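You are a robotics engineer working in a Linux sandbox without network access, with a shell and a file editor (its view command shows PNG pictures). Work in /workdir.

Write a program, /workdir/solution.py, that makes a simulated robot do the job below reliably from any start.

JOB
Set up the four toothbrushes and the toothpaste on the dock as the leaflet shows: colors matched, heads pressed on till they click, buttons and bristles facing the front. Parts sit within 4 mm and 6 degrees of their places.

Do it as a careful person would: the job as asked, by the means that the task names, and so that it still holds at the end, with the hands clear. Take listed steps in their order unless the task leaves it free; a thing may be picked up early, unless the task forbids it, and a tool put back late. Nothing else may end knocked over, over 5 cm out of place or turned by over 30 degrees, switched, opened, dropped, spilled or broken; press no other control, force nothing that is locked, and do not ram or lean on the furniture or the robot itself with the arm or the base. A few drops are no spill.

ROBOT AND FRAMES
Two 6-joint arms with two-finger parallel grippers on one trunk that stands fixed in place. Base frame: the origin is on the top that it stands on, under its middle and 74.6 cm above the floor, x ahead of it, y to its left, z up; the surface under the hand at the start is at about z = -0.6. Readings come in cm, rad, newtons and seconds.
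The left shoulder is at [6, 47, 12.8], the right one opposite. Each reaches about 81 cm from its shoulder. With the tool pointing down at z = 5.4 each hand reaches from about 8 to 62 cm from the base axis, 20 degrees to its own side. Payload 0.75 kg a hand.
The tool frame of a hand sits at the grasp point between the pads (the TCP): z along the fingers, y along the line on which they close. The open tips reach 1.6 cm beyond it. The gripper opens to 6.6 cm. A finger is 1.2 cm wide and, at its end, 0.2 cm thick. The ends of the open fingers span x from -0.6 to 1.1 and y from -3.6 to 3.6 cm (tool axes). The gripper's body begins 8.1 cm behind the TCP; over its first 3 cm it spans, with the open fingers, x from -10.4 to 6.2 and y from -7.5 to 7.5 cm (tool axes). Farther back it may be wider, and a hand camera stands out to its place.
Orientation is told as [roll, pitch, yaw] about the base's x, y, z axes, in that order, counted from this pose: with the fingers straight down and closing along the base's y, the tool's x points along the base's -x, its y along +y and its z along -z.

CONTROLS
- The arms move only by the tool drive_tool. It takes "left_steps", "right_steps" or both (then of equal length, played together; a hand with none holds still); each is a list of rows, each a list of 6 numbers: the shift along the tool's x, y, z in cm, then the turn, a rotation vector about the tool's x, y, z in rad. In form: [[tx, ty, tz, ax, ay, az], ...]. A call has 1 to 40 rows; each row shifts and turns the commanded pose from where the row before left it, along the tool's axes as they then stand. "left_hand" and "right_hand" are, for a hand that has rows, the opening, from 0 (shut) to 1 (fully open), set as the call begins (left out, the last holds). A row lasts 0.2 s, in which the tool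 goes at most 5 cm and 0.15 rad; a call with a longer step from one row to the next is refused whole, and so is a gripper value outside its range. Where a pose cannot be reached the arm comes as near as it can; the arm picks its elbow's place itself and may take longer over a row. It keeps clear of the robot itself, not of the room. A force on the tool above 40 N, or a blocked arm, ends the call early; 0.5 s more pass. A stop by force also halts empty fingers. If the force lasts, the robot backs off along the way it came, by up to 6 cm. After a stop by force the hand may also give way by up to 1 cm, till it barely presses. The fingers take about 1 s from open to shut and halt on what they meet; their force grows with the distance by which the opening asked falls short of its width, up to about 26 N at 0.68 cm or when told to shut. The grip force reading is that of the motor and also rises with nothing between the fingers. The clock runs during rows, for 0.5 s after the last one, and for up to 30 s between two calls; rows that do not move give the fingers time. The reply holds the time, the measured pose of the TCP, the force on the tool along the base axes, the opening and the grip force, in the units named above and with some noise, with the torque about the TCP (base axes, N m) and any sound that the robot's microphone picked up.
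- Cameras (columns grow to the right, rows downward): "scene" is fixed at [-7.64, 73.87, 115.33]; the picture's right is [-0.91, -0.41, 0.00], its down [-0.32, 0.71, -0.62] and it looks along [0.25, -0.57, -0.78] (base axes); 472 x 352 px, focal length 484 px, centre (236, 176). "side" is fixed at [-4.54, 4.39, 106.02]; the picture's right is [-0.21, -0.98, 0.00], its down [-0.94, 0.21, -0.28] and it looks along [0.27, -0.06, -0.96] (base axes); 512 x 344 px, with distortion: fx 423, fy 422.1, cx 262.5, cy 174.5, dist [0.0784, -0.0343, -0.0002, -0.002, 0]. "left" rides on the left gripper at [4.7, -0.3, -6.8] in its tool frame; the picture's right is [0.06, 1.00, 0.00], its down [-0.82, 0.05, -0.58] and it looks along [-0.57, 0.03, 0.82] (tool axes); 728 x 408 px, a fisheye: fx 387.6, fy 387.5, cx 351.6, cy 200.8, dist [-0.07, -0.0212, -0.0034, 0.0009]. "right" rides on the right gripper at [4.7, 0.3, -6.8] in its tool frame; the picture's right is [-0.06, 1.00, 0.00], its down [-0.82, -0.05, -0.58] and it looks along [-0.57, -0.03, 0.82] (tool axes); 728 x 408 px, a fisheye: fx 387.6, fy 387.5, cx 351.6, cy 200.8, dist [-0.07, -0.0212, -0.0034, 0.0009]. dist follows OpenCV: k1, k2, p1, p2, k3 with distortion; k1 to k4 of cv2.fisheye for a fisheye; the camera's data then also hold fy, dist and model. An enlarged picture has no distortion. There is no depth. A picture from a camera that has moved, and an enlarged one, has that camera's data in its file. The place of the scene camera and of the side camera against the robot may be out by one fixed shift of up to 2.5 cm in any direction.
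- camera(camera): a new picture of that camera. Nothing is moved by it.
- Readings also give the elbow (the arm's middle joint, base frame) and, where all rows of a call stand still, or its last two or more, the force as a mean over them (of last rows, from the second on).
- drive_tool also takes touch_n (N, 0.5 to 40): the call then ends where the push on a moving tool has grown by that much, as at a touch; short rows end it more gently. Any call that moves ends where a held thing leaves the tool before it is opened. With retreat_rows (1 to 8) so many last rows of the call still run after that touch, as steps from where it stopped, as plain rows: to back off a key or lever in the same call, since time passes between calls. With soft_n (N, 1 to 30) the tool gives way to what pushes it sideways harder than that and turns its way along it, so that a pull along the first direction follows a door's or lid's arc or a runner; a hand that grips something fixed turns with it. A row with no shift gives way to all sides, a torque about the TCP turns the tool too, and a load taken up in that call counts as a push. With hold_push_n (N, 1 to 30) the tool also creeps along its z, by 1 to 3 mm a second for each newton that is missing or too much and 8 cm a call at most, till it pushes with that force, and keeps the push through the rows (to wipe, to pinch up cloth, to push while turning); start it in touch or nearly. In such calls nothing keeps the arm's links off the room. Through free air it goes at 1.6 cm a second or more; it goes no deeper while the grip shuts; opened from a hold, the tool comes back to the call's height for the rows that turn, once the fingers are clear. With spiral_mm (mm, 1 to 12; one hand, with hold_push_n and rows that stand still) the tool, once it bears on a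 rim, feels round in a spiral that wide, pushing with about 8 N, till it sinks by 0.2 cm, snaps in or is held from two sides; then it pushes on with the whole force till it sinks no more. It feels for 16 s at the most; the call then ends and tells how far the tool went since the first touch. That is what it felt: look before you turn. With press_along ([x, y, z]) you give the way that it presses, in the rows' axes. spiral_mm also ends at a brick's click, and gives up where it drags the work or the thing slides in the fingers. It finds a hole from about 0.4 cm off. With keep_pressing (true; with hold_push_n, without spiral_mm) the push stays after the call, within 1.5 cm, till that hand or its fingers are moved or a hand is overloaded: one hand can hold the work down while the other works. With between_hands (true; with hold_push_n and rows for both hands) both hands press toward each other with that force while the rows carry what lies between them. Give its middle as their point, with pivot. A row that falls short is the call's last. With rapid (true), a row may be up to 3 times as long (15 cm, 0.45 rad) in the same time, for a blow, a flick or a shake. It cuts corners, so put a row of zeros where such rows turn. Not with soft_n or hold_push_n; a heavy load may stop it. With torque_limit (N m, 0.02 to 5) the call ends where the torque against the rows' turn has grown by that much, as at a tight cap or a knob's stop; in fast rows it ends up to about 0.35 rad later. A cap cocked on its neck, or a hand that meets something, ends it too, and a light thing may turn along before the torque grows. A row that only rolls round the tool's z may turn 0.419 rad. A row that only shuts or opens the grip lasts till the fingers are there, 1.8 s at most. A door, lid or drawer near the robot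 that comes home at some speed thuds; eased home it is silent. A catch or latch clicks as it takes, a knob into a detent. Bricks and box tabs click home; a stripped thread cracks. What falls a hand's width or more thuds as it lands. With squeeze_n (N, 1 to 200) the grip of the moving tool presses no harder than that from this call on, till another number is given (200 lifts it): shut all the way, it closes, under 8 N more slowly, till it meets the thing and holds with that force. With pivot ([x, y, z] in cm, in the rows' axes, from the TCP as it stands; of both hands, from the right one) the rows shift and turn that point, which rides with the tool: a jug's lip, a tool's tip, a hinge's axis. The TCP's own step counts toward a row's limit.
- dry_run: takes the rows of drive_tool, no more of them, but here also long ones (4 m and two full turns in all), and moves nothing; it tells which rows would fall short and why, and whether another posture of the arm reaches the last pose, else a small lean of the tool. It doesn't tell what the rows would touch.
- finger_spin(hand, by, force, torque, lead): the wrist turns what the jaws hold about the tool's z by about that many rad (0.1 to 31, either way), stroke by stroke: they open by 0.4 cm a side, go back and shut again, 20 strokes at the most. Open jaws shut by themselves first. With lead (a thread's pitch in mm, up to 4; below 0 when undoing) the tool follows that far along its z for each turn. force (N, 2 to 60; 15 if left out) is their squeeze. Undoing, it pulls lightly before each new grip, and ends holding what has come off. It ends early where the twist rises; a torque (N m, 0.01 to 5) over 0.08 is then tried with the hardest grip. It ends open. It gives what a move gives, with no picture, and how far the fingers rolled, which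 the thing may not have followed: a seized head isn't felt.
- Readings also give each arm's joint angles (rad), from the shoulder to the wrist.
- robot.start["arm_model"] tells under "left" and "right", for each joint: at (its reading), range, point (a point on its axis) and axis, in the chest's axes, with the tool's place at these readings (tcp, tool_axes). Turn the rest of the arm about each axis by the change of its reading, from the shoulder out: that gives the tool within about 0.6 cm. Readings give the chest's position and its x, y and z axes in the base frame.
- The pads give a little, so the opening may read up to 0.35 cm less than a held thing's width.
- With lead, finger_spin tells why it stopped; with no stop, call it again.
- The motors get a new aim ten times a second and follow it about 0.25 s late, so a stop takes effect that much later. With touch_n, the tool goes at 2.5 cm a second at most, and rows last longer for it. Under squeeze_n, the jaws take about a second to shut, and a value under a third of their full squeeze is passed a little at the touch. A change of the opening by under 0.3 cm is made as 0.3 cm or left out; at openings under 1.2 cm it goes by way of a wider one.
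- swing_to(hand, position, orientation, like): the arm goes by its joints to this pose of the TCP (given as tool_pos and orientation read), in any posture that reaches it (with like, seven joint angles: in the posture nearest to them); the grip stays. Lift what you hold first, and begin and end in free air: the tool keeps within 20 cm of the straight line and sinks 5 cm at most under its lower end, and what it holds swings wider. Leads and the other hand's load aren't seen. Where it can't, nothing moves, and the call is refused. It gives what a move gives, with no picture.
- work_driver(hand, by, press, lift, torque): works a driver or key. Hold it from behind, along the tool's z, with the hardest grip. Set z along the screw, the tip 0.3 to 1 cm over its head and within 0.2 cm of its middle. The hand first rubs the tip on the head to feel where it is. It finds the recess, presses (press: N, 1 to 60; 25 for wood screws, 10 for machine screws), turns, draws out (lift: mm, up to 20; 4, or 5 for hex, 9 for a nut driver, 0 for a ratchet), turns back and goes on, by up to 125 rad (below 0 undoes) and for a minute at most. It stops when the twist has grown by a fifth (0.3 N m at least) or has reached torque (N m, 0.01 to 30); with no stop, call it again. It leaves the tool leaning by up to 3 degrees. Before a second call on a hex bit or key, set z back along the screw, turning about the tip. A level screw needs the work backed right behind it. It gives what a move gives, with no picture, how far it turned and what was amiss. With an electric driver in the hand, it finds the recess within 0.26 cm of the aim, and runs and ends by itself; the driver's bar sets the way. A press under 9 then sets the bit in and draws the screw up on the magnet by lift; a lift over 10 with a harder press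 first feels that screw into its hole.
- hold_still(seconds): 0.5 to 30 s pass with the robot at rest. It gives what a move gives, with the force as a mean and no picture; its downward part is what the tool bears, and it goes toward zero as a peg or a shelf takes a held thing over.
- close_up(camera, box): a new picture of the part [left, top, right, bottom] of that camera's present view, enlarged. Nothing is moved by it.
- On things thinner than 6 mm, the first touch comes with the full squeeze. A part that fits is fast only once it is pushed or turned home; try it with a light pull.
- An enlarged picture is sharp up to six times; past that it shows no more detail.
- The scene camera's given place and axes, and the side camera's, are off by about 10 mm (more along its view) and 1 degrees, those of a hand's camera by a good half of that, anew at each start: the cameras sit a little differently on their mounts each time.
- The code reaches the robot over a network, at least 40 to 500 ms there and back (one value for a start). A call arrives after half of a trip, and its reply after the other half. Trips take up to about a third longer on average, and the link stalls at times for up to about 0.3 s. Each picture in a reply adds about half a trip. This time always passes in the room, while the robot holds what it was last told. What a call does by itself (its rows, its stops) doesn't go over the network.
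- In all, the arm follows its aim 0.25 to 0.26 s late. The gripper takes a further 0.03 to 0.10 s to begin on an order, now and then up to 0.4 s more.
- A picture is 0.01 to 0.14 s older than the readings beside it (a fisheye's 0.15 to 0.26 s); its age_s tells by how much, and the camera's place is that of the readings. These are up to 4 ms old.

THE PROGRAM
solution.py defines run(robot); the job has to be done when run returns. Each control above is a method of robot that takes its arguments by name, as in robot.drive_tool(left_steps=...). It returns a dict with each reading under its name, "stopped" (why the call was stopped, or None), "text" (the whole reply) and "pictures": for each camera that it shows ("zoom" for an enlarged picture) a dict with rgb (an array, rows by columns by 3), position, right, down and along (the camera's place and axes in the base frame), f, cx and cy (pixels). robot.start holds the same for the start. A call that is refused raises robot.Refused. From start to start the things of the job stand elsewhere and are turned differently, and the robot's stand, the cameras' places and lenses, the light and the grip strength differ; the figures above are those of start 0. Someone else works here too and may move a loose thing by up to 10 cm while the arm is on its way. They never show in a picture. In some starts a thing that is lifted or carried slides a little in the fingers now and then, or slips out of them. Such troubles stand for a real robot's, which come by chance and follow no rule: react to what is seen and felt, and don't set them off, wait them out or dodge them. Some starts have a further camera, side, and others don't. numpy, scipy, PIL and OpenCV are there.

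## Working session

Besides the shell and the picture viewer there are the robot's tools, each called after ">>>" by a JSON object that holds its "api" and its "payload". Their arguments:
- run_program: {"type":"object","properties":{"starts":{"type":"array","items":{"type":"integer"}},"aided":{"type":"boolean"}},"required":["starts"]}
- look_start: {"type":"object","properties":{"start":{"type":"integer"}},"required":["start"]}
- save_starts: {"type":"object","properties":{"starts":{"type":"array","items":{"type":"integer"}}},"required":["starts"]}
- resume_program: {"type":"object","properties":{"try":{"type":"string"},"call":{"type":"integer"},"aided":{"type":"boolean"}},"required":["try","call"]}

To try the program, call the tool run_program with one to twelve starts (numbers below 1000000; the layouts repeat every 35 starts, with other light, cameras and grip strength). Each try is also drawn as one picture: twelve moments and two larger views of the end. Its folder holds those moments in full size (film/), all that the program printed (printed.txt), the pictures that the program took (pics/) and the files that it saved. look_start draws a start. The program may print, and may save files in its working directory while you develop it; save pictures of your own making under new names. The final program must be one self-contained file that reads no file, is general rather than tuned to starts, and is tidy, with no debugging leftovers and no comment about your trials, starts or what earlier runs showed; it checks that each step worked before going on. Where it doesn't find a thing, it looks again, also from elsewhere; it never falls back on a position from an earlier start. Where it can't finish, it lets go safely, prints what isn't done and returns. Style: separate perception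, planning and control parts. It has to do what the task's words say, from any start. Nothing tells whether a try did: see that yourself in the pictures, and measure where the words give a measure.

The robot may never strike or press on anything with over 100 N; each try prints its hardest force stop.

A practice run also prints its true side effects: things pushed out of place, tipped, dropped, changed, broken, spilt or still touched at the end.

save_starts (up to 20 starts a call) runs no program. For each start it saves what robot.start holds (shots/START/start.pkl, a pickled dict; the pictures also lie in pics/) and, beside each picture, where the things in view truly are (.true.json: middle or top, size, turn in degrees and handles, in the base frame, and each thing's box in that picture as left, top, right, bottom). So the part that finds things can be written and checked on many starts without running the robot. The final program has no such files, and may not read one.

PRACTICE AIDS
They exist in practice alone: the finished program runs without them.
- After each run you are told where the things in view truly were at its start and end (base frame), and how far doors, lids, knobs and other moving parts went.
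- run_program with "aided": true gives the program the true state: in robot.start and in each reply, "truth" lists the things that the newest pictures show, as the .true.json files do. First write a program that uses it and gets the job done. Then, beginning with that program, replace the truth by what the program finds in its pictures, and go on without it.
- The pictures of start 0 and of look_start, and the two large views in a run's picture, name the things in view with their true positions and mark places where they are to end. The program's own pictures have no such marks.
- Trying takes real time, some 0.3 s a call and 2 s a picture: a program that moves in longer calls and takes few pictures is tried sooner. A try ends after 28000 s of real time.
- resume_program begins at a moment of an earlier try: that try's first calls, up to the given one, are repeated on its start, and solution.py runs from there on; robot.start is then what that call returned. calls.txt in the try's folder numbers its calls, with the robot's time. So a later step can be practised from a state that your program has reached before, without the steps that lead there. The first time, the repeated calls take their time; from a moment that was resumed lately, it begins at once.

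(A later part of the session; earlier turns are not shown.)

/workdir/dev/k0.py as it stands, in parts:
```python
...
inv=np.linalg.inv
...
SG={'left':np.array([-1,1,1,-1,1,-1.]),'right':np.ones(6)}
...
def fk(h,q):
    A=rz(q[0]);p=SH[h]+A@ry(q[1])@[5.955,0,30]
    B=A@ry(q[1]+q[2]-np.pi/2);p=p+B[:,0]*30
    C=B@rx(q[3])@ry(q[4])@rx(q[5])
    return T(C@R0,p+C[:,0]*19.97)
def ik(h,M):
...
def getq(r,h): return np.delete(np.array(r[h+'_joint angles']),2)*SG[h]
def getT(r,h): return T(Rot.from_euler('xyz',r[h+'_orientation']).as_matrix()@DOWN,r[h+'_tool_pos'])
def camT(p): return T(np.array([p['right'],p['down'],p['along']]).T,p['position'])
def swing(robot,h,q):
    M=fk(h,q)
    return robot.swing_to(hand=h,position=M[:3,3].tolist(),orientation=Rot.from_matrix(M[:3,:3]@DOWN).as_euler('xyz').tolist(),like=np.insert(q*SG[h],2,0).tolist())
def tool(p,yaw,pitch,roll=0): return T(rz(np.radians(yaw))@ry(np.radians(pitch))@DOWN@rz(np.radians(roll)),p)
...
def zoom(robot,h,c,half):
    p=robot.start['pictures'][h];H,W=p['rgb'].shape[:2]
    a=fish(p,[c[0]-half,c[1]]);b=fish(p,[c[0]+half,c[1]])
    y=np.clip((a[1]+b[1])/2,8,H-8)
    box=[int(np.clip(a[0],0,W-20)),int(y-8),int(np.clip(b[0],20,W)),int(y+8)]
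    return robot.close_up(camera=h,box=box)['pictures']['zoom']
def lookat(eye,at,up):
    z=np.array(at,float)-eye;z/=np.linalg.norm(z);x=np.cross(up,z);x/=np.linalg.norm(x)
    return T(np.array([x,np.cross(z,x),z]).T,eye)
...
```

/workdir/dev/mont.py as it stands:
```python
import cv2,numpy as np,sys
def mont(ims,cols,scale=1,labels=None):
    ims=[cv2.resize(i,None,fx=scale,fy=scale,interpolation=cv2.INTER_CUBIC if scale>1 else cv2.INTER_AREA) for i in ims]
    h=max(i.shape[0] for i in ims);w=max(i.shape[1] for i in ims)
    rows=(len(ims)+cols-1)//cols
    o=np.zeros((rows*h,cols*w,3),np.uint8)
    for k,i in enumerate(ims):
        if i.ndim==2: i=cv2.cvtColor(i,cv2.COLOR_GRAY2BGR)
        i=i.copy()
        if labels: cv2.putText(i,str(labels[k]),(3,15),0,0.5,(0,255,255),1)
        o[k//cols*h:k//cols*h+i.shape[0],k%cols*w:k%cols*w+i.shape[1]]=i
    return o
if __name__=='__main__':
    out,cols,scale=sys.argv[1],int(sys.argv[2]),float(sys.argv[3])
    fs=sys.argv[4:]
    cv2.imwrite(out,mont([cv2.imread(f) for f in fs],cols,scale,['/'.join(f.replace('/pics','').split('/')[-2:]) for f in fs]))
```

>>> {"api": "run_program", "payload": {"starts": [0,5,10,23], "aided": true}}

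```text
start 0: the program ran to its end; ended at 256 s after 185 calls; force stops 0; side effects: none; picture: runs/006_start0/film.png
truly, at the start (base frame, cm): charging dock middle [31.5, 2.5, 1.5], turned -102.0 degrees; toothbrush handle middle [16.7, 20.8, 6.9], turned -98.0 degrees; marker ring middle [29.2, -30.6, 1.2], turned -90.0 degrees; head cover middle [43.3, -22.2, 3.6], turned 163.0 degrees; toothbrush handle middle [25.1, 27.3, 6.9], turned -61.0 degrees; marker ring middle [29.1, -19.6, 1.2], turned -90.0 degrees; head cover middle [30.1, -45.7, 3.6], turned -96.0 degrees; toothbrush handle middle [38.7, 41.4, 6.9], turned -101.0 degrees; marker ring middle [29.2, -36.1, 1.2], turned -90.0 degrees; head cover middle [7.4, -30.9, 3.6], turned -145.0 degrees; toothbrush handle middle [25.4, 33.6, 6.9], turned -94.0 degrees; marker ring middle [29.2, -25.1, 1.2], turned -90.0 degrees; head cover middle [17.6, -5.9, 3.6], turned 34.0 degrees; toothpaste dispenser middle [36.5, 28.1, 6.5], turned -177.0 degrees; brush head middle [21.8, -24.8, 0.7], turned -77.0 degrees; brush head middle [23.7, -36.2, 4.0], turned -90.0 degrees
truly, at the end (base frame, cm): charging dock middle [31.5, 2.5, 1.5], turned -102.0 degrees; toothbrush handle middle [16.7, 20.8, 6.9], turned -98.0 degrees; marker ring middle [29.2, -30.6, 1.2], turned -90.0 degrees; head cover middle [43.3, -22.2, 3.6], turned 163.0 degrees; toothbrush handle middle [25.1, 27.3, 6.9], turned -61.0 degrees; marker ring middle [29.1, -19.6, 1.2], turned -90.0 degrees; head cover middle [30.1, -45.7, 3.6], turned -96.0 degrees; toothbrush handle middle [38.7, 41.4, 6.9], turned -101.0 degrees; marker ring middle [29.2, -36.1, 1.2], turned -90.0 degrees; head cover middle [7.4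, -30.9, 3.6], turned -145.0 degrees; toothbrush handle middle [25.4, 33.6, 6.9], turned -94.0 degrees; marker ring middle [29.2, -25.1, 1.2], turned -90.0 degrees; head cover middle [17.6, -5.9, 3.6], turned 34.0 degrees; toothpaste dispenser middle [36.5, 28.1, 6.5], turned -177.0 degrees; brush head middle [21.8, -24.8, 0.7], turned -77.0 degrees; brush head middle [23.7, -36.2, 4.0], turned -90.0 degrees
  0.027  0.003  0.005  0.002  0.005] [ 0.     0.     0.     0.     0.    -0.004]
right 184.4 None [ 0.54  0.31  1.04  0.4   2.12 -0.68] [ 0.002  0.006  0.014 -0.004 -0.005 -0.002] [0.    0.    0.    0.001 0.    0.   ]
right 188.2 None [ 0.47 -0.28  2.06  0.97  1.44  0.29] [ 0.004  0.019 -0.002 -0.011  0.004 -0.009] [-0.002  0.     0.002  0.     0.     0.   ]
right 192.4 None [ 1.22 -0.06  1.72 -0.33  1.3  -0.23] [-0.005  0.001  0.016  0.008  0.003  0.002] [ 0.     0.004 -0.002 -0.001  0.    -0.002]
right 196.8 None [ 1.25 -0.11  1.69  0.04  0.93  2.03] [-0.004  0.025  0.014 -0.003  0.008 -0.004] [ 0.     0.     0.     0.    -0.002  0.   ]
right 202.1 None [ 1.17  0.24  1.31 -0.42  1.38 -1.42] [ 0.001  0.001  0.019  0.006 -0.006  0.003] [ 0.     0.002  0.    -0.004  0.003  0.   ]
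right 206.1 None [ 0.48 -0.07  1.72  0.71  1.65  0.17] [ 0.005  0.024 -0.    -0.011 -0.004 -0.004] [ 0.    -0.004  0.001  0.002  0.     0.002]
right 210.1 None [ 1.26 -0.33  1.97 -0.53  1.13 -0.86] [-0.002  0.02   0.     0.006  0.007  0.005] [ 0.     0.     0.    -0.002 -0.002  0.   ]
right 213.5 None [ 0.81  0.12  1.47 -0.12  1.27 -1.14] [-0.     0.004  0.014 -0.004  0.     0.001] [ 0.     0.002 -0.003  0.003  0.003  0.   ]
right 217.2 None [ 1.43  0.7   0.65 -0.56  2.02 -0.36] [ 0.002  0.008  0.012  0.008 -0.002 -0.006] [ 0.     0.    -0.001 -0.002  0.     0.   ]
right 221.1 None [ 0.84 -0.17  1.68  0.53  1.59  0.14] [ 0.005  0.021 -0.    -0.01   0.003 -0.003] [-0.001 -0.002  0.002  0.001 -0.002  0.002]
right 224.8 None [ 0.99  0.39  1.05 -0.28  1.71 -0.81] [-0.003  0.007  0.012  0.01  -0.001  0.001] [ 0.     0.    -0.002  0.     0.     0.   ]
right 228.8 None [0.64 0.41 1.22 0.83 1.66 0.61] [ 0.004  0.011 -0.    -0.011  0.004  0.002] [ 0.     0.    -0.002  0.002  0.     0.   ]
right 232.2 None [ 0.41  0.42  1.31  0.81  2.05 -0.27] [ 0.002  0.005  0.    -0.004 -0.006  0.003] [0.    0.    0.    0.    0.002 0.   ]
right 236.2 None [ 1.12  0.49  0.79 -0.42  1.98 -1.26] [-0.     0.007  0.011  0.006  0.001  0.002] [ 0.     0.    -0.002 -0.002  0.     0.   ]
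right 241.4 None [ 0.68 -0.36  2.14  1.13  0.8   2.11] [ 0.002  0.014  0.006 -0.004  0.001 -0.01 ] [ 0.     0.     0.     0.    -0.002  0.009]
right 246.6 None [ 0.96  0.26  1.18 -0.07  1.59 -1.27] [-0.007  0.008  0.011  0.007  0.    -0.004] [0.    0.    0.    0.    0.002 0.   ]
right 251.8 None [1.27 0.47 0.83 0.09 1.52 2.17] [-0.002  0.007  0.012 -0.001  0.    -0.005] [ 0.     0.    -0.002  0.     0.     0.   ]
200.0743522644043

start 5: the program ran to its end; ended at 237 s after 185 calls; force stops 0; side effects: none; picture: runs/006_start5/film.png
truly, at the start (base frame, cm): charging dock middle [29.6, 5.6, 1.8], turned 13.0 degrees; toothbrush handle middle [24.4, 33.6, 7.2], turned -76.0 degrees; marker ring middle [28.6, -33.5, 1.5], turned -99.0 degrees; head cover middle [39.6, -43.7, 1.0], turned -122.0 degrees; toothbrush handle middle [23.0, 21.2, 7.2], turned -66.0 degrees; marker ring middle [30.3, -22.7, 1.5], turned -99.0 degrees; head cover middle [15.9, -29.8, 3.9], turned -129.0 degrees; toothbrush handle middle [50.6, 27.8, 7.2], turned -129.0 degrees; marker ring middle [27.7, -38.9, 1.5], turned -99.0 degrees; head cover middle [36.7, -13.0, 3.9], turned -125.0 degrees; toothbrush handle middle [47.0, 19.0, 7.2], turned -120.0 degrees; marker ring middle [29.5, -28.1, 1.5], turned -99.0 degrees; head cover middle [47.5, -31.9, 3.9], turned -95.0 degrees; toothpaste dispenser middle [30.3, 22.8, 6.8], turned -7.0 degrees; brush head middle [24.1, -23.0, 1.3], turned 152.0 degrees; brush head middle [22.4, -42.5, 0.9], turned -110.0 degrees
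truly, at the end (base frame, cm): charging dock middle [29.6, 5.6, 1.8], turned 13.0 degrees; toothbrush handle middle [24.4, 33.6, 7.2], turned -76.0 degrees; marker ring middle [28.6, -33.5, 1.5], turned -99.0 degrees; head cover middle [39.6, -43.7, 1.0], turned -122.0 degrees; toothbrush handle middle [23.0, 21.2, 7.2], turned -66.0 degrees; marker ring middle [30.3, -22.7, 1.5], turned -99.0 degrees; head cover middle [15.9, -29.8, 3.9], turned -129.0 degrees; toothbrush handle middle [50.6, 27.8, 7.2], turned -129.0 degrees; marker ring middle [27.7, -38.9, 1.5], turned -99.0 degrees; head cover middle [36.7, -13.0, 3.9], turned -125.0 degrees; toothbrush handle middle [47.0, 19.0, 7.2], turned -120.0 degrees; marker ring middle [29.5, -28.1, 1.5], turned -99.0 degrees; head cover middle [47.5, -31.9, 3.9], turned -95.0 degrees; toothpaste dispenser middle [30.3, 22.8, 6.8], turned -7.0 degrees; brush head middle [24.1, -23.0, 1.3], turned 152.0 degrees; brush head middle [22.4, -42.5, 0.9], turned -110.0 degrees
ht 167.4 None [ 0.61 -0.28  2.05  0.98  1.34  0.37] [ 0.002  0.022 -0.003 -0.012  0.01  -0.004] [-0.002  0.     0.002  0.002  0.     0.002]
right 171.3 None [ 1.3   0.02  1.62 -0.34  1.35 -0.17] [-0.003  0.005  0.01   0.009  0.002 -0.003] [0. 0. 0. 0. 0. 0.]
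right 175.5 None [ 1.33 -0.03  1.59 -0.02  0.95  2.13] [-0.002  0.024  0.015 -0.001  0.005 -0.006] [0.    0.    0.    0.001 0.    0.002]
right 179.2 None [0.61 0.63 0.84 0.82 1.96 0.46] [-0.     0.005  0.014 -0.012 -0.005  0.005] [ 0.     0.002 -0.004  0.     0.002  0.   ]
right 183.1 None [ 1.24  0.32  1.17 -0.43  1.45 -1.38] [-0.     0.033  0.001  0.009  0.007  0.006] [ 0.     0.     0.001 -0.002 -0.002 -0.006]
right 186.9 None [ 0.59 -0.07  1.71  0.72  1.59  0.26] [ 0.001  0.024  0.002 -0.006 -0.005 -0.007] [ 0.    -0.004  0.     0.     0.002  0.008]
right 190.8 None [ 1.36 -0.25  1.88 -0.56  1.18 -0.77] [-0.003  0.021 -0.003  0.006  0.01   0.003] [ 0.     0.     0.004  0.    -0.005  0.   ]
right 193.8 None [ 0.9   0.15  1.41 -0.15  1.31 -1.05] [ 0.002  0.005  0.015 -0.006  0.001  0.001] [0.    0.    0.    0.003 0.    0.   ]
right 197.2 None [ 0.95 -0.13  1.63  0.52  1.54  0.24] [-0.002  0.02   0.004 -0.004 -0.003 -0.008] [0.    0.    0.    0.002 0.    0.   ]
right 200.8 None [ 1.06  0.47  0.92 -0.29  1.79 -0.76] [-0.002  0.004  0.017  0.005 -0.005  0.   ] [ 0.     0.    -0.002 -0.002  0.     0.   ]
right 204.5 None [0.71 0.43 1.18 0.83 1.62 0.68] [ 0.001  0.035 -0.001 -0.011  0.005 -0.003] [ 0.     0.     0.002  0.002 -0.002  0.   ]
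right 207.7 None [ 0.48  0.4   1.32  0.84  1.99 -0.22] [ 0.     0.03   0.001 -0.011 -0.009  0.004] [ 0.     0.     0.     0.     0.002 -0.002]
right 211.6 None [ 1.18  0.64  0.52 -0.44  2.12 -1.26] [ 0.    -0.001  0.024  0.006 -0.009  0.005] [ 0.     0.002  0.    -0.002  0.    -0.001]
right 216.7 None [ 0.82 -0.34  2.11  1.08  0.67  2.22] [ 0.004  0.016  0.008  0.001 -0.002 -0.013] [ 0.     0.     0.    -0.004  0.     0.007]
right 220.8 None [0.54 0.44 1.   0.83 2.13 0.1 ] [ 0.003  0.004  0.015 -0.001 -0.008  0.003] [ 0.     0.     0.     0.     0.002 -0.001]
right 224.3 None [ 1.03  0.32  1.07 -0.08  1.64 -1.2 ] [-0.002  0.033 -0.     0.006  0.004  0.   ] [ 0.     0.     0.    -0.002 -0.002  0.   ]
right 229.3 None [1.32 0.65 0.51 0.08 1.66 2.23] [-0.003  0.011  0.025 -0.001 -0.01  -0.004] [ 0.    -0.002 -0.004  0.     0.002  0.   ]
right 233.3 None [ 0.45 -0.03  1.79  0.92  1.56  0.25] [ 0.002  0.028 -0.004 -0.009  0.008  0.004] [0. 0. 0. 0. 0. 0.]
190.94168376922607

start 10: the program ran to its end; ended at 246 s after 185 calls; force stops 0; side effects: none; picture: runs/006_start10/film.png
truly, at the start (base frame, cm): charging dock middle [37.7, 7.0, 1.3], turned -92.0 degrees; toothbrush handle middle [25.5, 34.1, 6.7], turned -116.0 degrees; marker ring middle [31.4, -27.3, 0.9], turned -96.0 degrees; head cover middle [24.0, 5.6, 3.4], turned -21.0 degrees; toothbrush handle middle [28.7, 22.5, 6.7], turned -63.0 degrees; marker ring middle [32.5, -16.4, 0.9], turned -96.0 degrees; head cover middle [54.3, -28.4, 3.4], turned 23.0 degrees; toothbrush handle middle [51.8, 40.9, 6.7], turned -117.0 degrees; marker ring middle [30.8, -32.8, 0.9], turned -96.0 degrees; head cover middle [46.4, -9.7, 3.4], turned 145.0 degrees; toothbrush handle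 middle [32.4, 33.1, 6.7], turned -122.0 degrees; marker ring middle [31.9, -21.8, 0.9], turned -96.0 degrees; head cover middle [8.5, 0.0, 3.4], turned 152.0 degrees; toothpaste dispenser middle [12.9, 14.5, 6.3], turned -3.0 degrees; brush head middle [28.7, -19.3, 0.8], turned 67.0 degrees; brush head middle [25.1, -44.6, 0.0], turned -16.0 degrees
truly, at the end (base frame, cm): charging dock middle [37.7, 7.0, 1.3], turned -92.0 degrees; toothbrush handle middle [25.5, 34.1, 6.7], turned -116.0 degrees; marker ring middle [31.4, -27.3, 0.9], turned -96.0 degrees; head cover middle [24.0, 5.6, 3.4], turned -21.0 degrees; toothbrush handle middle [28.7, 22.5, 6.7], turned -63.0 degrees; marker ring middle [32.5, -16.4, 0.9], turned -96.0 degrees; head cover middle [54.3, -28.4, 3.4], turned 23.0 degrees; toothbrush handle middle [51.8, 40.9, 6.7], turned -117.0 degrees; marker ring middle [30.8, -32.8, 0.9], turned -96.0 degrees; head cover middle [46.4, -9.7, 3.4], turned 145.0 degrees; toothbrush handle middle [32.4, 33.1, 6.7], turned -122.0 degrees; marker ring middle [31.9, -21.8, 0.9], turned -96.0 degrees; head cover middle [8.5, 0.0, 3.4], turned 152.0 degrees; toothpaste dispenser middle [12.9, 14.5, 6.3], turned -3.0 degrees; brush head middle [28.7, -19.3, 0.8], turned 67.0 degrees; brush head middle [25.1, -44.6, 0.0], turned -16.0 degrees
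] [0. 0. 0. 0. 0. 0.]
right 171.1 None [0.51 0.18 1.4  0.72 1.68 0.23] [ 0.005  0.004  0.013 -0.012 -0.004  0.001] [0.    0.    0.    0.004 0.    0.   ]
right 174.8 None [ 1.12 -0.12  1.77 -0.48  1.05 -1.  ] [ 0.     0.024 -0.     0.006  0.01  -0.001] [ 0.     0.     0.    -0.002  0.     0.   ]
right 177.9 None [ 0.78  0.4   1.07 -0.11  1.38 -1.19] [ 0.     0.002  0.02  -0.004 -0.007  0.004] [ 0.     0.    -0.001  0.002  0.     0.   ]
right 181.2 None [0.79 0.08 1.4  0.53 1.63 0.12] [-0.003  0.026  0.003 -0.011 -0.006 -0.003] [0.    0.    0.    0.001 0.    0.   ]
right 185.4 None [ 1.43  0.85  0.48 -1.05  1.77 -1.59] [-0.002  0.006  0.01   0.009  0.002 -0.   ] [0. 0. 0. 0. 0. 0.]
right 190.5 None [ 0.67 -0.11  1.9   1.14  0.8   2.09] [ 0.003  0.023  0.003 -0.01  -0.002 -0.004] [ 0.    -0.002  0.     0.     0.     0.002]
right 195.4 None [ 0.91  0.62  0.6  -0.06  1.81 -1.33] [-0.004  0.005  0.018  0.004 -0.005  0.003] [ 0.     0.003 -0.007 -0.002  0.003 -0.004]
right 199.0 None [0.4  0.23 1.46 0.91 1.64 0.27] [ 0.001  0.031 -0.001 -0.008  0.006 -0.003] [ 0.     0.     0.     0.001 -0.002  0.   ]
right 202.7 None [ 0.83 -0.02  1.61 -0.21  1.03 -1.4 ] [-0.     0.027  0.002 -0.     0.009  0.005] [ 0.     0.     0.    -0.002 -0.002 -0.005]
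right 205.9 None [ 1.31  0.44  1.08 -0.65  1.78 -0.45] [ 0.     0.004  0.02   0.009 -0.01  -0.003] [ 0.     0.     0.    -0.002  0.002  0.   ]
right 209.8 None [ 1.16  0.22  1.48 -0.6   0.72 -2.38] [0.002 0.033 0.001 0.001 0.007 0.005] [ 0.     0.     0.     0.001 -0.002  0.   ]
right 212.6 None [ 1.18  0.26  1.23 -0.28  1.1  -2.58] [-0.002  0.003  0.023 -0.004 -0.011  0.002] [ 0.     0.    -0.002  0.     0.002  0.   ]
right 215.6 None [ 1.44  0.34  1.25 -0.79  1.15 -2.15] [-0.002  0.005  0.005  0.013 -0.003 -0.003] [ 0.     0.     0.    -0.002  0.     0.   ]
right 221.3 None [1.01 0.62 0.7  0.07 1.27 2.53] [ 0.004  0.007  0.014 -0.001 -0.001 -0.006] [0. 0. 0. 0. 0. 0.]
right 226.6 None [ 1.19  0.27  1.26 -0.59  1.37 -1.41] [-0.005  0.028  0.009  0.009 -0.004  0.005] [0. 0. 0. 0. 0. 0.]
right 231.8 None [ 1.03 -0.12  1.93  0.3   0.38  2.5 ] [ 0.003  0.023  0.003 -0.006  0.005  0.009] [ 0.     0.     0.    -0.004  0.     0.002]
right 238.3 None [ 0.64 -0.07  1.84  0.55  0.45 -2.89] [ 0.005  0.003  0.014 -0.008 -0.     0.013] [ 0.     0.     0.    -0.007  0.     0.   ]
right 241.8 None [ 1.1  -0.    1.75 -0.47  0.65 -1.96] [-0.003  0.005  0.014  0.008  0.003 -0.003] [ 0.     0.     0.    -0.008  0.     0.005]
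192.8433985710144

start 23: the program ran to its end; ended at 275 s after 185 calls; force stops 0; side effects: none; picture: runs/006_start23/film.png
truly, at the start (base frame, cm): charging dock middle [37.1, 3.0, 1.3], turned 96.0 degrees; toothbrush handle middle [33.2, 24.0, 6.7], turned -56.0 degrees; marker ring middle [33.6, -34.0, 0.9], turned -105.0 degrees; head cover middle [14.5, -8.9, 3.4], turned -179.0 degrees; toothbrush handle middle [21.7, 22.7, 6.7], turned -118.0 degrees; marker ring middle [36.5, -23.4, 0.9], turned -105.0 degrees; head cover middle [17.7, -14.7, 3.4], turned -37.0 degrees; toothbrush handle middle [25.5, 32.5, 6.7], turned -76.0 degrees; marker ring middle [32.2, -39.4, 0.9], turned -105.0 degrees; head cover middle [48.4, -14.2, 3.4], turned -104.0 degrees; toothbrush handle middle [35.1, 33.8, 6.7], turned -102.0 degrees; marker ring middle [35.0, -28.7, 0.9], turned -105.0 degrees; head cover middle [52.0, -20.0, 3.4], turned 61.0 degrees; toothpaste dispenser middle [46.3, 17.5, 6.3], turned -3.0 degrees; brush head middle [29.7, -27.3, 3.8], turned -105.0 degrees; brush head middle [28.9, -35.9, 0.7], turned 51.0 degrees
truly, at the end (base frame, cm): charging dock middle [37.1, 3.0, 1.3], turned 96.0 degrees; toothbrush handle middle [33.2, 24.0, 6.7], turned -56.0 degrees; marker ring middle [33.6, -34.0, 0.9], turned -105.0 degrees; head cover middle [14.5, -8.9, 3.4], turned -179.0 degrees; toothbrush handle middle [21.7, 22.7, 6.7], turned -118.0 degrees; marker ring middle [36.5, -23.4, 0.9], turned -105.0 degrees; head cover middle [17.7, -14.7, 3.4], turned -37.0 degrees; toothbrush handle middle [25.5, 32.5, 6.7], turned -76.0 degrees; marker ring middle [32.2, -39.4, 0.9], turned -105.0 degrees; head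 cover middle [48.4, -14.2, 3.4], turned -104.0 degrees; toothbrush handle middle [35.1, 33.8, 6.7], turned -102.0 degrees; marker ring middle [35.0, -28.7, 0.9], turned -105.0 degrees; head cover middle [52.0, -20.0, 3.4], turned 61.0 degrees; toothpaste dispenser middle [46.3, 17.5, 6.3], turned -3.0 degrees; brush head middle [29.7, -27.3, 3.8], turned -105.0 degrees; brush head middle [28.9, -35.9, 0.7], turned 51.0 degrees
.    -0.002  0.    -0.002]
right 196.8 None [ 1.1  -0.02  1.6   0.14  0.95  1.85] [-0.001  0.026  0.016 -0.004  0.005  0.003] [ 0.002  0.     0.    -0.001  0.     0.   ]
right 202.2 None [ 1.06  0.35  1.15 -0.39  1.38 -1.54] [ 0.002  0.004  0.019  0.007 -0.004  0.003] [0. 0. 0. 0. 0. 0.]
right 205.9 None [ 1.37 -0.03  1.75 -0.46  0.76 -2.79] [ 0.001  0.025  0.    -0.002  0.005  0.007] [ 0.     0.     0.     0.     0.    -0.002]
right 211.0 None [0.43 0.1  1.51 0.71 1.72 0.15] [-0.     0.006  0.014 -0.006 -0.001 -0.005] [0. 0. 0. 0. 0. 0.]
right 215.2 None [ 1.08 -0.24  1.89 -0.46  1.03 -1.04] [-0.     0.019  0.003  0.001  0.004  0.005] [ 0.     0.     0.    -0.002  0.     0.   ]
right 218.8 None [ 0.73  0.27  1.26 -0.1   1.32 -1.23] [ 0.001  0.004  0.019 -0.008 -0.     0.006] [ 0.     0.    -0.002  0.001  0.     0.   ]
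right 222.6 None [ 0.73 -0.03  1.53  0.53  1.65  0.05] [-0.001  0.024 -0.004 -0.012 -0.001 -0.006] [0.    0.    0.    0.004 0.002 0.001]
right 227.2 None [ 1.43  0.59  0.96 -1.02  1.66 -1.4 ] [-0.     0.012  0.007  0.01   0.004  0.002] [ 0.     0.    -0.002 -0.001  0.     0.   ]
right 230.9 None [ 0.9   0.57  0.76 -0.29  1.8  -0.93] [ 0.     0.038  0.013 -0.008  0.001 -0.005] [ 0.    -0.005  0.     0.006 -0.002  0.   ]
right 235.9 None [ 0.57 -0.2   2.    1.16  0.88  2.03] [ 0.001  0.022 -0.    -0.006  0.007 -0.011] [0.    0.    0.    0.002 0.    0.   ]
right 241.3 None [ 0.87  0.42  0.94 -0.06  1.67 -1.36] [-0.004  0.006  0.012  0.004  0.001  0.005] [0. 0. 0. 0. 0. 0.]
right 246.7 None [1.17 0.62 0.58 0.13 1.64 2.08] [-0.002  0.     0.028 -0.002 -0.008 -0.002] [ 0.     0.008 -0.018  0.     0.009  0.   ]
right 250.9 None [0.31 0.17 1.56 0.89 1.69 0.2 ] [ 0.002  0.025  0.004 -0.009 -0.008  0.004] [0.    0.    0.    0.002 0.    0.   ]
right 255.0 None [ 0.76 -0.12  1.73 -0.17  1.01 -1.48] [-0.002  0.022  0.002  0.004  0.004  0.002] [ 0.     0.     0.002 -0.001  0.     0.   ]
right 258.7 None [ 1.3   0.29  1.32 -0.65  1.71 -0.41] [-0.001  0.003  0.017  0.01  -0.005 -0.009] [0.    0.001 0.    0.    0.002 0.   ]
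right 263.0 None [ 1.14  0.1   1.65 -0.61  0.67 -2.37] [0.002 0.029 0.001 0.    0.002 0.002] [ 0.     0.     0.002  0.     0.    -0.002]
right 266.2 None [ 1.15  0.11  1.43 -0.28  1.04 -2.58] [ 0.     0.007  0.017 -0.004 -0.005  0.001] [ 0.     0.    -0.001  0.006  0.006 -0.004]
right 269.7 None [ 1.44  0.2   1.46 -0.82  1.11 -2.1 ] [-0.     0.004  0.002  0.009 -0.001 -0.001] [ 0.     0.001  0.    -0.002  0.002  0.   ]
208.25221872329712
```

```bash
cd /workdir; for s in 0 5 10 23; do head -1 runs/006_start$s/printed.txt; done; ls runs/006_start0/pics/*zoom.png | wc -l; python3 dev/mont.py view/a.png 3 0.8 $(ls runs/006_start0/pics/*zoom.png | sed -n '1p;35p;50p') $(ls runs/006_start10/pics/*zoom.png | sed -n '5p;40p') $(ls runs/006_start23/pics/*zoom.png | sed -n '9p'); python3 - <<'E'
import sys; sys.path.insert(0,'dev')
from k0 import *
import glob
for f in sorted(glob.glob('/workdir/shots/*/start.pkl')):
    s=pickle.load(open(f,'rb'))
    o=f.split('/')[-2];pr=False
    for h in SG:
        q=getq(s,h);M=getT(s,h);p=s['pictures'][h]
        m=inv(M)@camT(p)
        o+=' | %s %s m%s'%(np.round(M[:3,3]),np.round(q,1),np.round(m[:3,3],2))
        pr|= M[2,3]<19.5 or abs(q[3])>.1 or not ik(h,M) or p['f']!=387.6 or abs(M[1,3])>50
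    if pr: print(o)
print(m)
E
```

```text
1799022828.600991
1799022828.2730918
1799022828.580735
1799022828.4286814
60
1005 | [23. 47. 13.] [-0.  -0.9  2.6  0.   1.1 -0. ] m[ 4.61 -0.42 -6.93] | [ 23. -47.  13.] [ 0.  -0.9  2.6 -0.   1.1 -0. ] m[ 4.75  0.31 -6.98]
14 | [29. -1. 21.] [-1.1  0.8  0.3 -0.   2.  -1.1] m[ 4.65 -0.44 -6.95] | [ 37. -42.  23.] [ 0.1 -0.1  1.7 -0.   1.6  0.1] m[ 4.77  0.3  -6.98]
15 | [35.  2. 20.] [-1.   0.9  0.3 -0.   2.  -1. ] m[ 4.61 -0.42 -6.94] | [ 39. -47.  20.] [ 0.  -0.1  1.7 -0.   1.5  0. ] m[ 4.75  0.3  -6.98]
17 | [23. 47. 13.] [-0.  -0.9  2.6  0.   1.1  0. ] m[ 4.65 -0.42 -6.93] | [ 23. -47.  13.] [ 0.  -0.9  2.6 -0.   1.1 -0. ] m[ 4.71  0.31 -6.98]
19 | [29. -1. 21.] [-1.1  0.9  0.3 -0.   2.  -1.1] m[ 4.64 -0.43 -6.93] | [ 31. -39.  33.] [ 0.3 -0.3  1.5  0.   1.9  0.3] m[ 4.77  0.31 -6.98]
50010 | [35.  2. 21.] [-1.   0.8  0.3 -0.   2.  -1. ] m[ 4.6  -0.43 -6.91] | [ 42. -40.  25.] [ 0.2  0.   1.4 -0.   1.7  0.2] m[ 4.74  0.3  -6.94]
[[-5.91992770e-02 -8.16933769e-01 -5.73680606e-01  4.72897372e+00]
 [ 9.98220404e-01 -4.87503003e-02 -3.33757317e-02  2.90739406e-01]
 [-7.28834229e-04 -5.74693018e-01  8.18348931e-01 -6.99448198e+00]
 [ 0.00000000e+00  0.00000000e+00  0.00000000e+00  1.00000000e+00]]
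```

View /workdir/view/a.png

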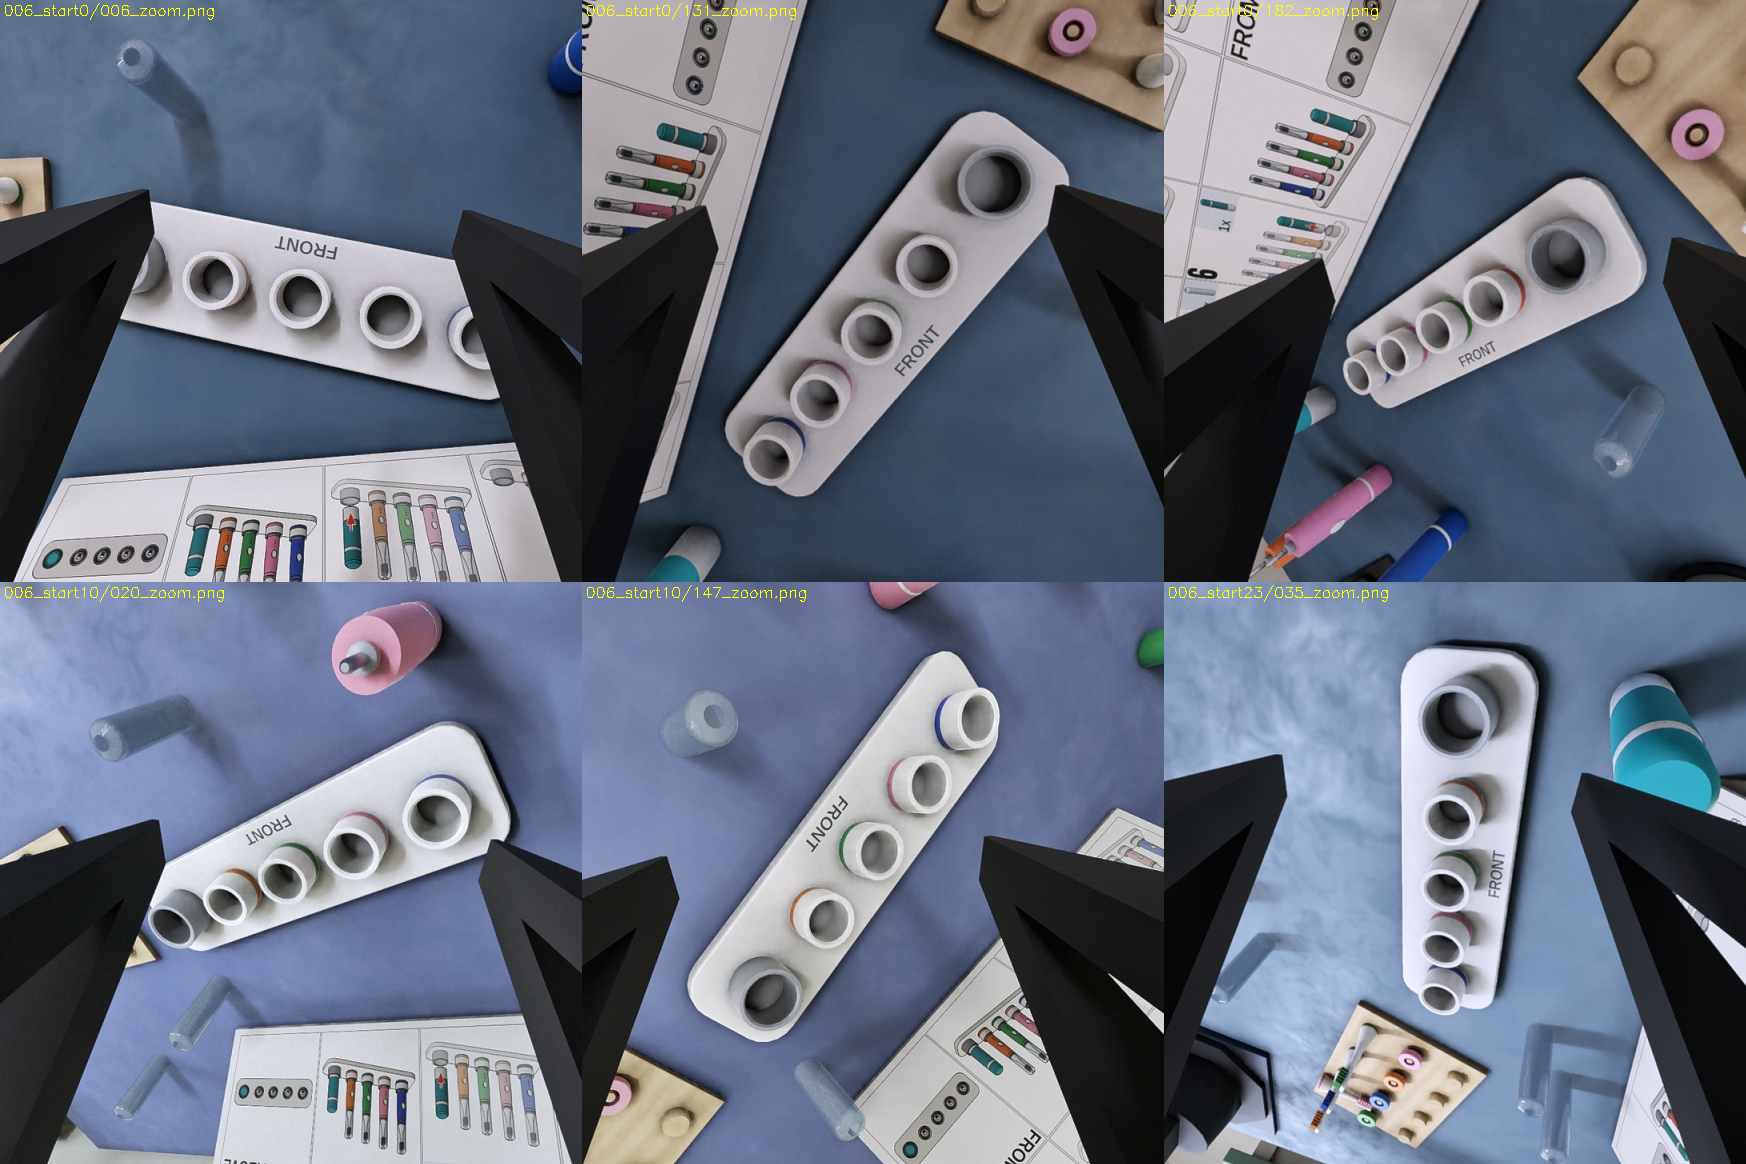

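```bash
cd /workdir
cat > solution.py <<'E'
import sys; sys.path.insert(0,'/workdir/dev')
from k0 import *
import time,os
def rowto(A,B):
    D=inv(A)@B; return [*D[:3,3].tolist(),*Rot.from_matrix(D[:3,:3]).as_rotvec().tolist()]
def run(robot):
    s=robot.start;no=int(os.getcwd().split('start')[-1])
    mount={h:inv(getT(s,h))@camT(s['pictures'][h]) for h in SG}
    tr=s['truth'];dock=np.array([t for t in tr if t['name']=='charging dock'][0]['centre'])
    park={'left':np.array([0.2,-0.7,1.7,0,1.7,0]),'right':np.array([-0.2,-0.7,1.7,0,1.7,0])}
    robot.drive_tool(left_steps=[[1.5,1.5,-2.5,0,0,0]]*4,right_steps=[[1.5,-1.5,-2.5,0,0,0]]*4)
    for h in SG: swing(robot,h,park[h])
    rng=np.random.default_rng(1);log=[]
    def go(h,eye,at,up=(0,0,1)):
        M=lookat(np.array(eye,float),at,up)@inv(mount[h])
        qs=sorted(ik(h,M),key=lambda q:abs(q[3]))
        if not qs: print('noik',eye);return None
        try: swing(robot,h,qs[0])
        except robot.Refused as e: print(e);return None
        return robot.hold_still(seconds=.5)
    def shot(h,r,at,size,tag):
        if r is None: return
        c=inv(getT(r,h)@mount[h])@[*at,1]
        p=zoom(robot,h,c[:2]/c[2],size/2/c[2]);log.append(dict(h=h,r=r,p=p,tag=tag))
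        cv2.imwrite('v%02d_%s.png'%(len(log)-1,tag),p['rgb'][...,::-1])
    if no==5:
        go('left',[42,52,30],[50,28,15])
        r=go('left',[42,52,9],[50.6,27.8,8])
        shot('left',r,[50.6,27.8,7.2],20,'handle');shot('left',r,[50.6,27.8,13],9,'htop');shot('left',r,[50.6,27.8,2],9,'hbot')
        r=go('left',[37,50,8],[30.3,22.8,7])
        shot('left',r,[30.3,22.8,7],20,'paste');shot('left',r,[41,8,3],16,'dock')
        go('left',[37,50,32],[30,22,15])
        r=go('left',[28,35,26],[47,23,8]);shot('left',r,[47,19,8],16,'button');shot('left',r,[50.6,27.8,8],16,'button');shot('left',r,[47,19,13],7,'shaft')
        swing(robot,'left',park['left'])
        r=go('right',[26,-24,20],[24,-23,1],(1,0,0));shot('right',r,[24.1,-23,1.3],11,'head');shot('right',r,[28,-30,1.3],36,'tray');shot('right',r,[28,-13,1.3],12,'head')
        r=go('right',[23,-40,20],[22.4,-42.5,1],(1,0,0));shot('right',r,[22.4,-42.5,1],11,'head')
        r=go('right',[39,-43,20],[39.6,-43.7,1],(1,0,0));shot('right',r,[39.6,-43.7,1],13,'cover')
        go('right',[16,-15,25],[28,-14,1])
        r=go('right',[13,-15,8],[28,-14,2]);shot('right',r,[24,-14,1],5,'headbase');shot('right',r,[36.7,-13,4],13,'cover');shot('right',r,[30.3,-22.7,1.5],8,'ring');shot('right',r,[23.5,-32.5,4.3],12,'headup');shot('right',r,[24,-23,1.3],12,'head')
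        r=go('right',[13,-15,7],[24,4,3]);shot('right',r,[24,4,3],20,'dock');shot('right',r,[18,3,3],9,'socket')
        go('right',[16,-15,25],[28,-14,1])
    elif no==0:
        r=go('right',[28,-22,42],[28,16,40])
        for yaw in (0,-90,-180,-45,90,45):
            qs=ik('left',tool([28,18,30],yaw,0))
            swing(robot,'left',qs[0]);r=robot.hold_still(seconds=.5)
            shot('right',r,[28,18,40],36,'grip%d'%yaw);shot('right',r,[28,18,34],16,'fing%d'%yaw)
        swing(robot,'left',ik('left',tool([28,18,30],-90,0))[0])
        for o in (.4,.1,0):
            r=robot.drive_tool(left_steps=[[0]*6]*5,left_hand=o);print(o,r['left_width'],r['left_grasp_force'])
            shot('right',r,[28,18,34],16,'open%d'%(o*10));shot('left',r,[28,18,30],12,'own%d'%(o*10))
    else:
        h='right';qc=ik(h,tool([32,0,22],50,-40))[0];q0=qc.copy()
        r=swing(robot,h,qc);C=fk(h,qc)
        def drive(qs,tag):
            nonlocal C,qc,r
            rows=[]
            for q in qs: N=fk(h,q);rows.append(rowto(C,N));C=N
            qc=qs[-1];r=robot.drive_tool(right_steps=rows)
            r2=robot.hold_still(seconds=.5)
            log.append(dict(tag=tag,path=np.array(qs),cmd=qc.copy(),q=getq(r,h),q2=getq(r2,h),f=r2['right_force'],tq=r2['right_wrist_torque'],t=r['time_s']))
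        for sg in (1,-1,1):
            for i in range(16): drive([qc+sg*np.array([.0015,.003,.003,.002,.002,.002])],'ramp')
        A=np.array([.008,.02,.014,.01,.012,.01])
        for i in range(16):
            t=q0+rng.normal(size=6)*.008
            drive([t+A*k for k in (1,-.8,.65,-.5,.35,-.2,0)],'dither')
        for i in range(16):
            t=q0+rng.normal(size=6)*.008
            drive([t+A*k for k in (1,1,-.8,-.8,.65,.65,-.5,-.5,.35,.35,-.2,-.2,0)],'dither2')
        for i in range(16):
            t=q0+rng.normal(size=6)*.008
            drive([t-A*k for k in (2.5,2.5,2,1.5,1,.5,.2,0)],'approach')
        for i in range(16):
            t=q0+rng.normal(size=6)*.008
            drive([t],'direct')
        for i in range(10):
            t=q0+rng.normal(size=6)*.008
            r=swing(robot,h,t);log.append(dict(tag='swing',cmd=t,q=getq(r,h),q2=getq(r,h),f=r['right_force'],tq=r['right_wrist_torque'],t=r['time_s']))
    pickle.dump(dict(log=log,start=s),open('log.pkl','wb'))
E
```

```text
(no output)
```

>>> {"api": "run_program", "payload": {"starts": [0,5,10], "aided": true}}

```text
start 0: the program ran to its end; ended at 48 s after 39 calls; force stops 0; side effects: none; picture: runs/007_start0/film.png
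truly, at the start (base frame, cm): charging dock middle [31.5, 2.5, 1.5], turned -102.0 degrees; toothbrush handle middle [16.7, 20.8, 6.9], turned -98.0 degrees; marker ring middle [29.2, -30.6, 1.2], turned -90.0 degrees; head cover middle [43.3, -22.2, 3.6], turned 163.0 degrees; toothbrush handle middle [25.1, 27.3, 6.9], turned -61.0 degrees; marker ring middle [29.1, -19.6, 1.2], turned -90.0 degrees; head cover middle [30.1, -45.7, 3.6], turned -96.0 degrees; toothbrush handle middle [38.7, 41.4, 6.9], turned -101.0 degrees; marker ring middle [29.2, -36.1, 1.2], turned -90.0 degrees; head cover middle [7.4, -30.9, 3.6], turned -145.0 degrees; toothbrush handle middle [25.4, 33.6, 6.9], turned -94.0 degrees; marker ring middle [29.2, -25.1, 1.2], turned -90.0 degrees; head cover middle [17.6, -5.9, 3.6], turned 34.0 degrees; toothpaste dispenser middle [36.5, 28.1, 6.5], turned -177.0 degrees; brush head middle [21.8, -24.8, 0.7], turned -77.0 degrees; brush head middle [23.7, -36.2, 4.0], turned -90.0 degrees
truly, at the end (base frame, cm): charging dock middle [31.5, 2.5, 1.5], turned -102.0 degrees; toothbrush handle middle [16.7, 20.8, 6.9], turned -98.0 degrees; marker ring middle [29.2, -30.6, 1.2], turned -90.0 degrees; head cover middle [43.3, -22.2, 3.6], turned 163.0 degrees; toothbrush handle middle [25.1, 27.3, 6.9], turned -61.0 degrees; marker ring middle [29.1, -19.6, 1.2], turned -90.0 degrees; head cover middle [30.1, -45.7, 3.6], turned -96.0 degrees; toothbrush handle middle [38.7, 41.4, 6.9], turned -101.0 degrees; marker ring middle [29.2, -36.1, 1.2], turned -90.0 degrees; head cover middle [7.4, -30.9, 3.6], turned -145.0 degrees; toothbrush handle middle [25.4, 33.6, 6.9], turned -94.0 degrees; marker ring middle [29.2, -25.1, 1.2],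 turned -90.0 degrees; head cover middle [17.6, -5.9, 3.6], turned 34.0 degrees; toothpaste dispenser middle [36.5, 28.1, 6.5], turned -177.0 degrees; brush head middle [21.8, -24.8, 0.7], turned -77.0 degrees; brush head middle [23.7, -36.2, 4.0], turned -90.0 degrees
0.4 2.6 0.0
0.1 0.59 0.1
0 0.0 20.6

start 5: the program ran to its end; ended at 51 s after 48 calls; force stops 1, the hardest at 52 N; side effects: none; picture: runs/007_start5/film.png
truly, at the start (base frame, cm): charging dock middle [29.6, 5.6, 1.8], turned 13.0 degrees; toothbrush handle middle [24.4, 33.6, 7.2], turned -76.0 degrees; marker ring middle [28.6, -33.5, 1.5], turned -99.0 degrees; head cover middle [39.6, -43.7, 1.0], turned -122.0 degrees; toothbrush handle middle [23.0, 21.2, 7.2], turned -66.0 degrees; marker ring middle [30.3, -22.7, 1.5], turned -99.0 degrees; head cover middle [15.9, -29.8, 3.9], turned -129.0 degrees; toothbrush handle middle [50.6, 27.8, 7.2], turned -129.0 degrees; marker ring middle [27.7, -38.9, 1.5], turned -99.0 degrees; head cover middle [36.7, -13.0, 3.9], turned -125.0 degrees; toothbrush handle middle [47.0, 19.0, 7.2], turned -120.0 degrees; marker ring middle [29.5, -28.1, 1.5], turned -99.0 degrees; head cover middle [47.5, -31.9, 3.9], turned -95.0 degrees; toothpaste dispenser middle [30.3, 22.8, 6.8], turned -7.0 degrees; brush head middle [24.1, -23.0, 1.3], turned 152.0 degrees; brush head middle [22.4, -42.5, 0.9], turned -110.0 degrees
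truly, at the end (base frame, cm): charging dock middle [29.6, 5.6, 1.8], turned 13.0 degrees; toothbrush handle middle [24.4, 33.6, 7.2], turned -76.0 degrees; marker ring middle [28.6, -33.5, 1.5], turned -99.0 degrees; head cover middle [39.6, -43.7, 1.0], turned -122.0 degrees; toothbrush handle middle [23.0, 21.2, 7.2], turned -66.0 degrees; marker ring middle [30.3, -22.7, 1.5], turned -99.0 degrees; head cover middle [15.9, -29.8, 3.9], turned -129.0 degrees; toothbrush handle middle [50.6, 27.8, 7.2], turned -129.0 degrees; marker ring middle [27.7, -38.9, 1.5], turned -99.0 degrees; head cover middle [36.7, -13.0, 3.9], turned -125.0 degrees; toothbrush handle middle [47.0, 19.0, 7.2], turned -120.0 degrees; marker ring middle [29.5, -28.1, 1.5], turned -99.0 degrees; head cover middle [47.5, -31.9, 3.9], turned -95.0 degrees; toothpaste dispenser middle [30.3, 22.8, 6.8], turned -7.0 degrees; brush head middle [24.1, -23.0, 1.3], turned 152.0 degrees; brush head middle [22.4, -42.5, 0.9], turned -110.0 degrees

start 10: the program crashed; ended at 234 s after 165 calls; force stops 0; side effects: none; picture: runs/007_start10/film.png
truly, at the start (base frame, cm): charging dock middle [37.7, 7.0, 1.3], turned -92.0 degrees; toothbrush handle middle [25.5, 34.1, 6.7], turned -116.0 degrees; marker ring middle [31.4, -27.3, 0.9], turned -96.0 degrees; head cover middle [24.0, 5.6, 3.4], turned -21.0 degrees; toothbrush handle middle [28.7, 22.5, 6.7], turned -63.0 degrees; marker ring middle [32.5, -16.4, 0.9], turned -96.0 degrees; head cover middle [54.3, -28.4, 3.4], turned 23.0 degrees; toothbrush handle middle [51.8, 40.9, 6.7], turned -117.0 degrees; marker ring middle [30.8, -32.8, 0.9], turned -96.0 degrees; head cover middle [46.4, -9.7,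 3.4], turned 145.0 degrees; toothbrush handle middle [32.4, 33.1, 6.7], turned -122.0 degrees; marker ring middle [31.9, -21.8, 0.9], turned -96.0 degrees; head cover middle [8.5, 0.0, 3.4], turned 152.0 degrees; toothpaste dispenser middle [12.9, 14.5, 6.3], turned -3.0 degrees; brush head middle [28.7, -19.3, 0.8], turned 67.0 degrees; brush head middle [25.1, -44.6, 0.0], turned -16.0 degrees
truly, at the end (base frame, cm): charging dock middle [37.7, 7.0, 1.3], turned -92.0 degrees; toothbrush handle middle [25.5, 34.1, 6.7], turned -116.0 degrees; marker ring middle [31.4, -27.3, 0.9], turned -96.0 degrees; head cover middle [24.0, 5.6, 3.4], turned -21.0 degrees; toothbrush handle middle [28.7, 22.5, 6.7], turned -63.0 degrees; marker ring middle [32.5, -16.4, 0.9], turned -96.0 degrees; head cover middle [54.3, -28.4, 3.4], turned 23.0 degrees; toothbrush handle middle [51.8, 40.9, 6.7], turned -117.0 degrees; marker ring middle [30.8, -32.8, 0.9], turned -96.0 degrees; head cover middle [46.4, -9.7, 3.4], turned 145.0 degrees; toothbrush handle middle [32.4, 33.1, 6.7], turned -122.0 degrees; marker ring middle [31.9, -21.8, 0.9], turned -96.0 degrees; head cover middle [8.5, 0.0, 3.4], turned 152.0 degrees; toothpaste dispenser middle [12.9, 14.5, 6.3], turned -3.0 degrees; brush head middle [28.7, -19.3, 0.8], turned 67.0 degrees; brush head middle [25.1, -44.6, 0.0], turned -16.0 degrees
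Traceback (most recent call last):
  File "solution.py", line 73, in run
    drive([t-A*k for k in (2.5,2.5,2,1.5,1,.5,.2,0)],'approach')
    ~~~~~^^^^^^^^^^^^^^^^^^^^^^^^^^^^^^^^^^^^^^^^^^^^^^^^^^^^^^^
  File "solution.py", line 59, in drive
    qc=qs[-1];r=robot.drive_tool(right_steps=rows)
                ~~~~~~~~~~~~~~~~^^^^^^^^^^^^^^^^^^
Refused: row 1 steps farther than a row can; nothing moved
```

```bash
cd /workdir; sed -i 's/for k in (2.5,2.5,2,1.5,1,.5,.2,0)/for k in (1,2,2,1.5,1,.5,.2,0)/' solution.py; ls runs/007_start5/v*.png | wc -l; python3 dev/mont.py view/a.png 3 0.85 runs/007_start5/v0[0-7]*.png runs/007_start5/v18*.png; python3 dev/mont.py view/b.png 3 0.85 runs/007_start5/v0[89]*.png runs/007_start5/v1[1-7]*.png; python3 dev/mont.py view/c.png 3 0.85 runs/007_start0/v0[0-4]*.png runs/007_start0/v1[4]*.png
```

```text
20
```

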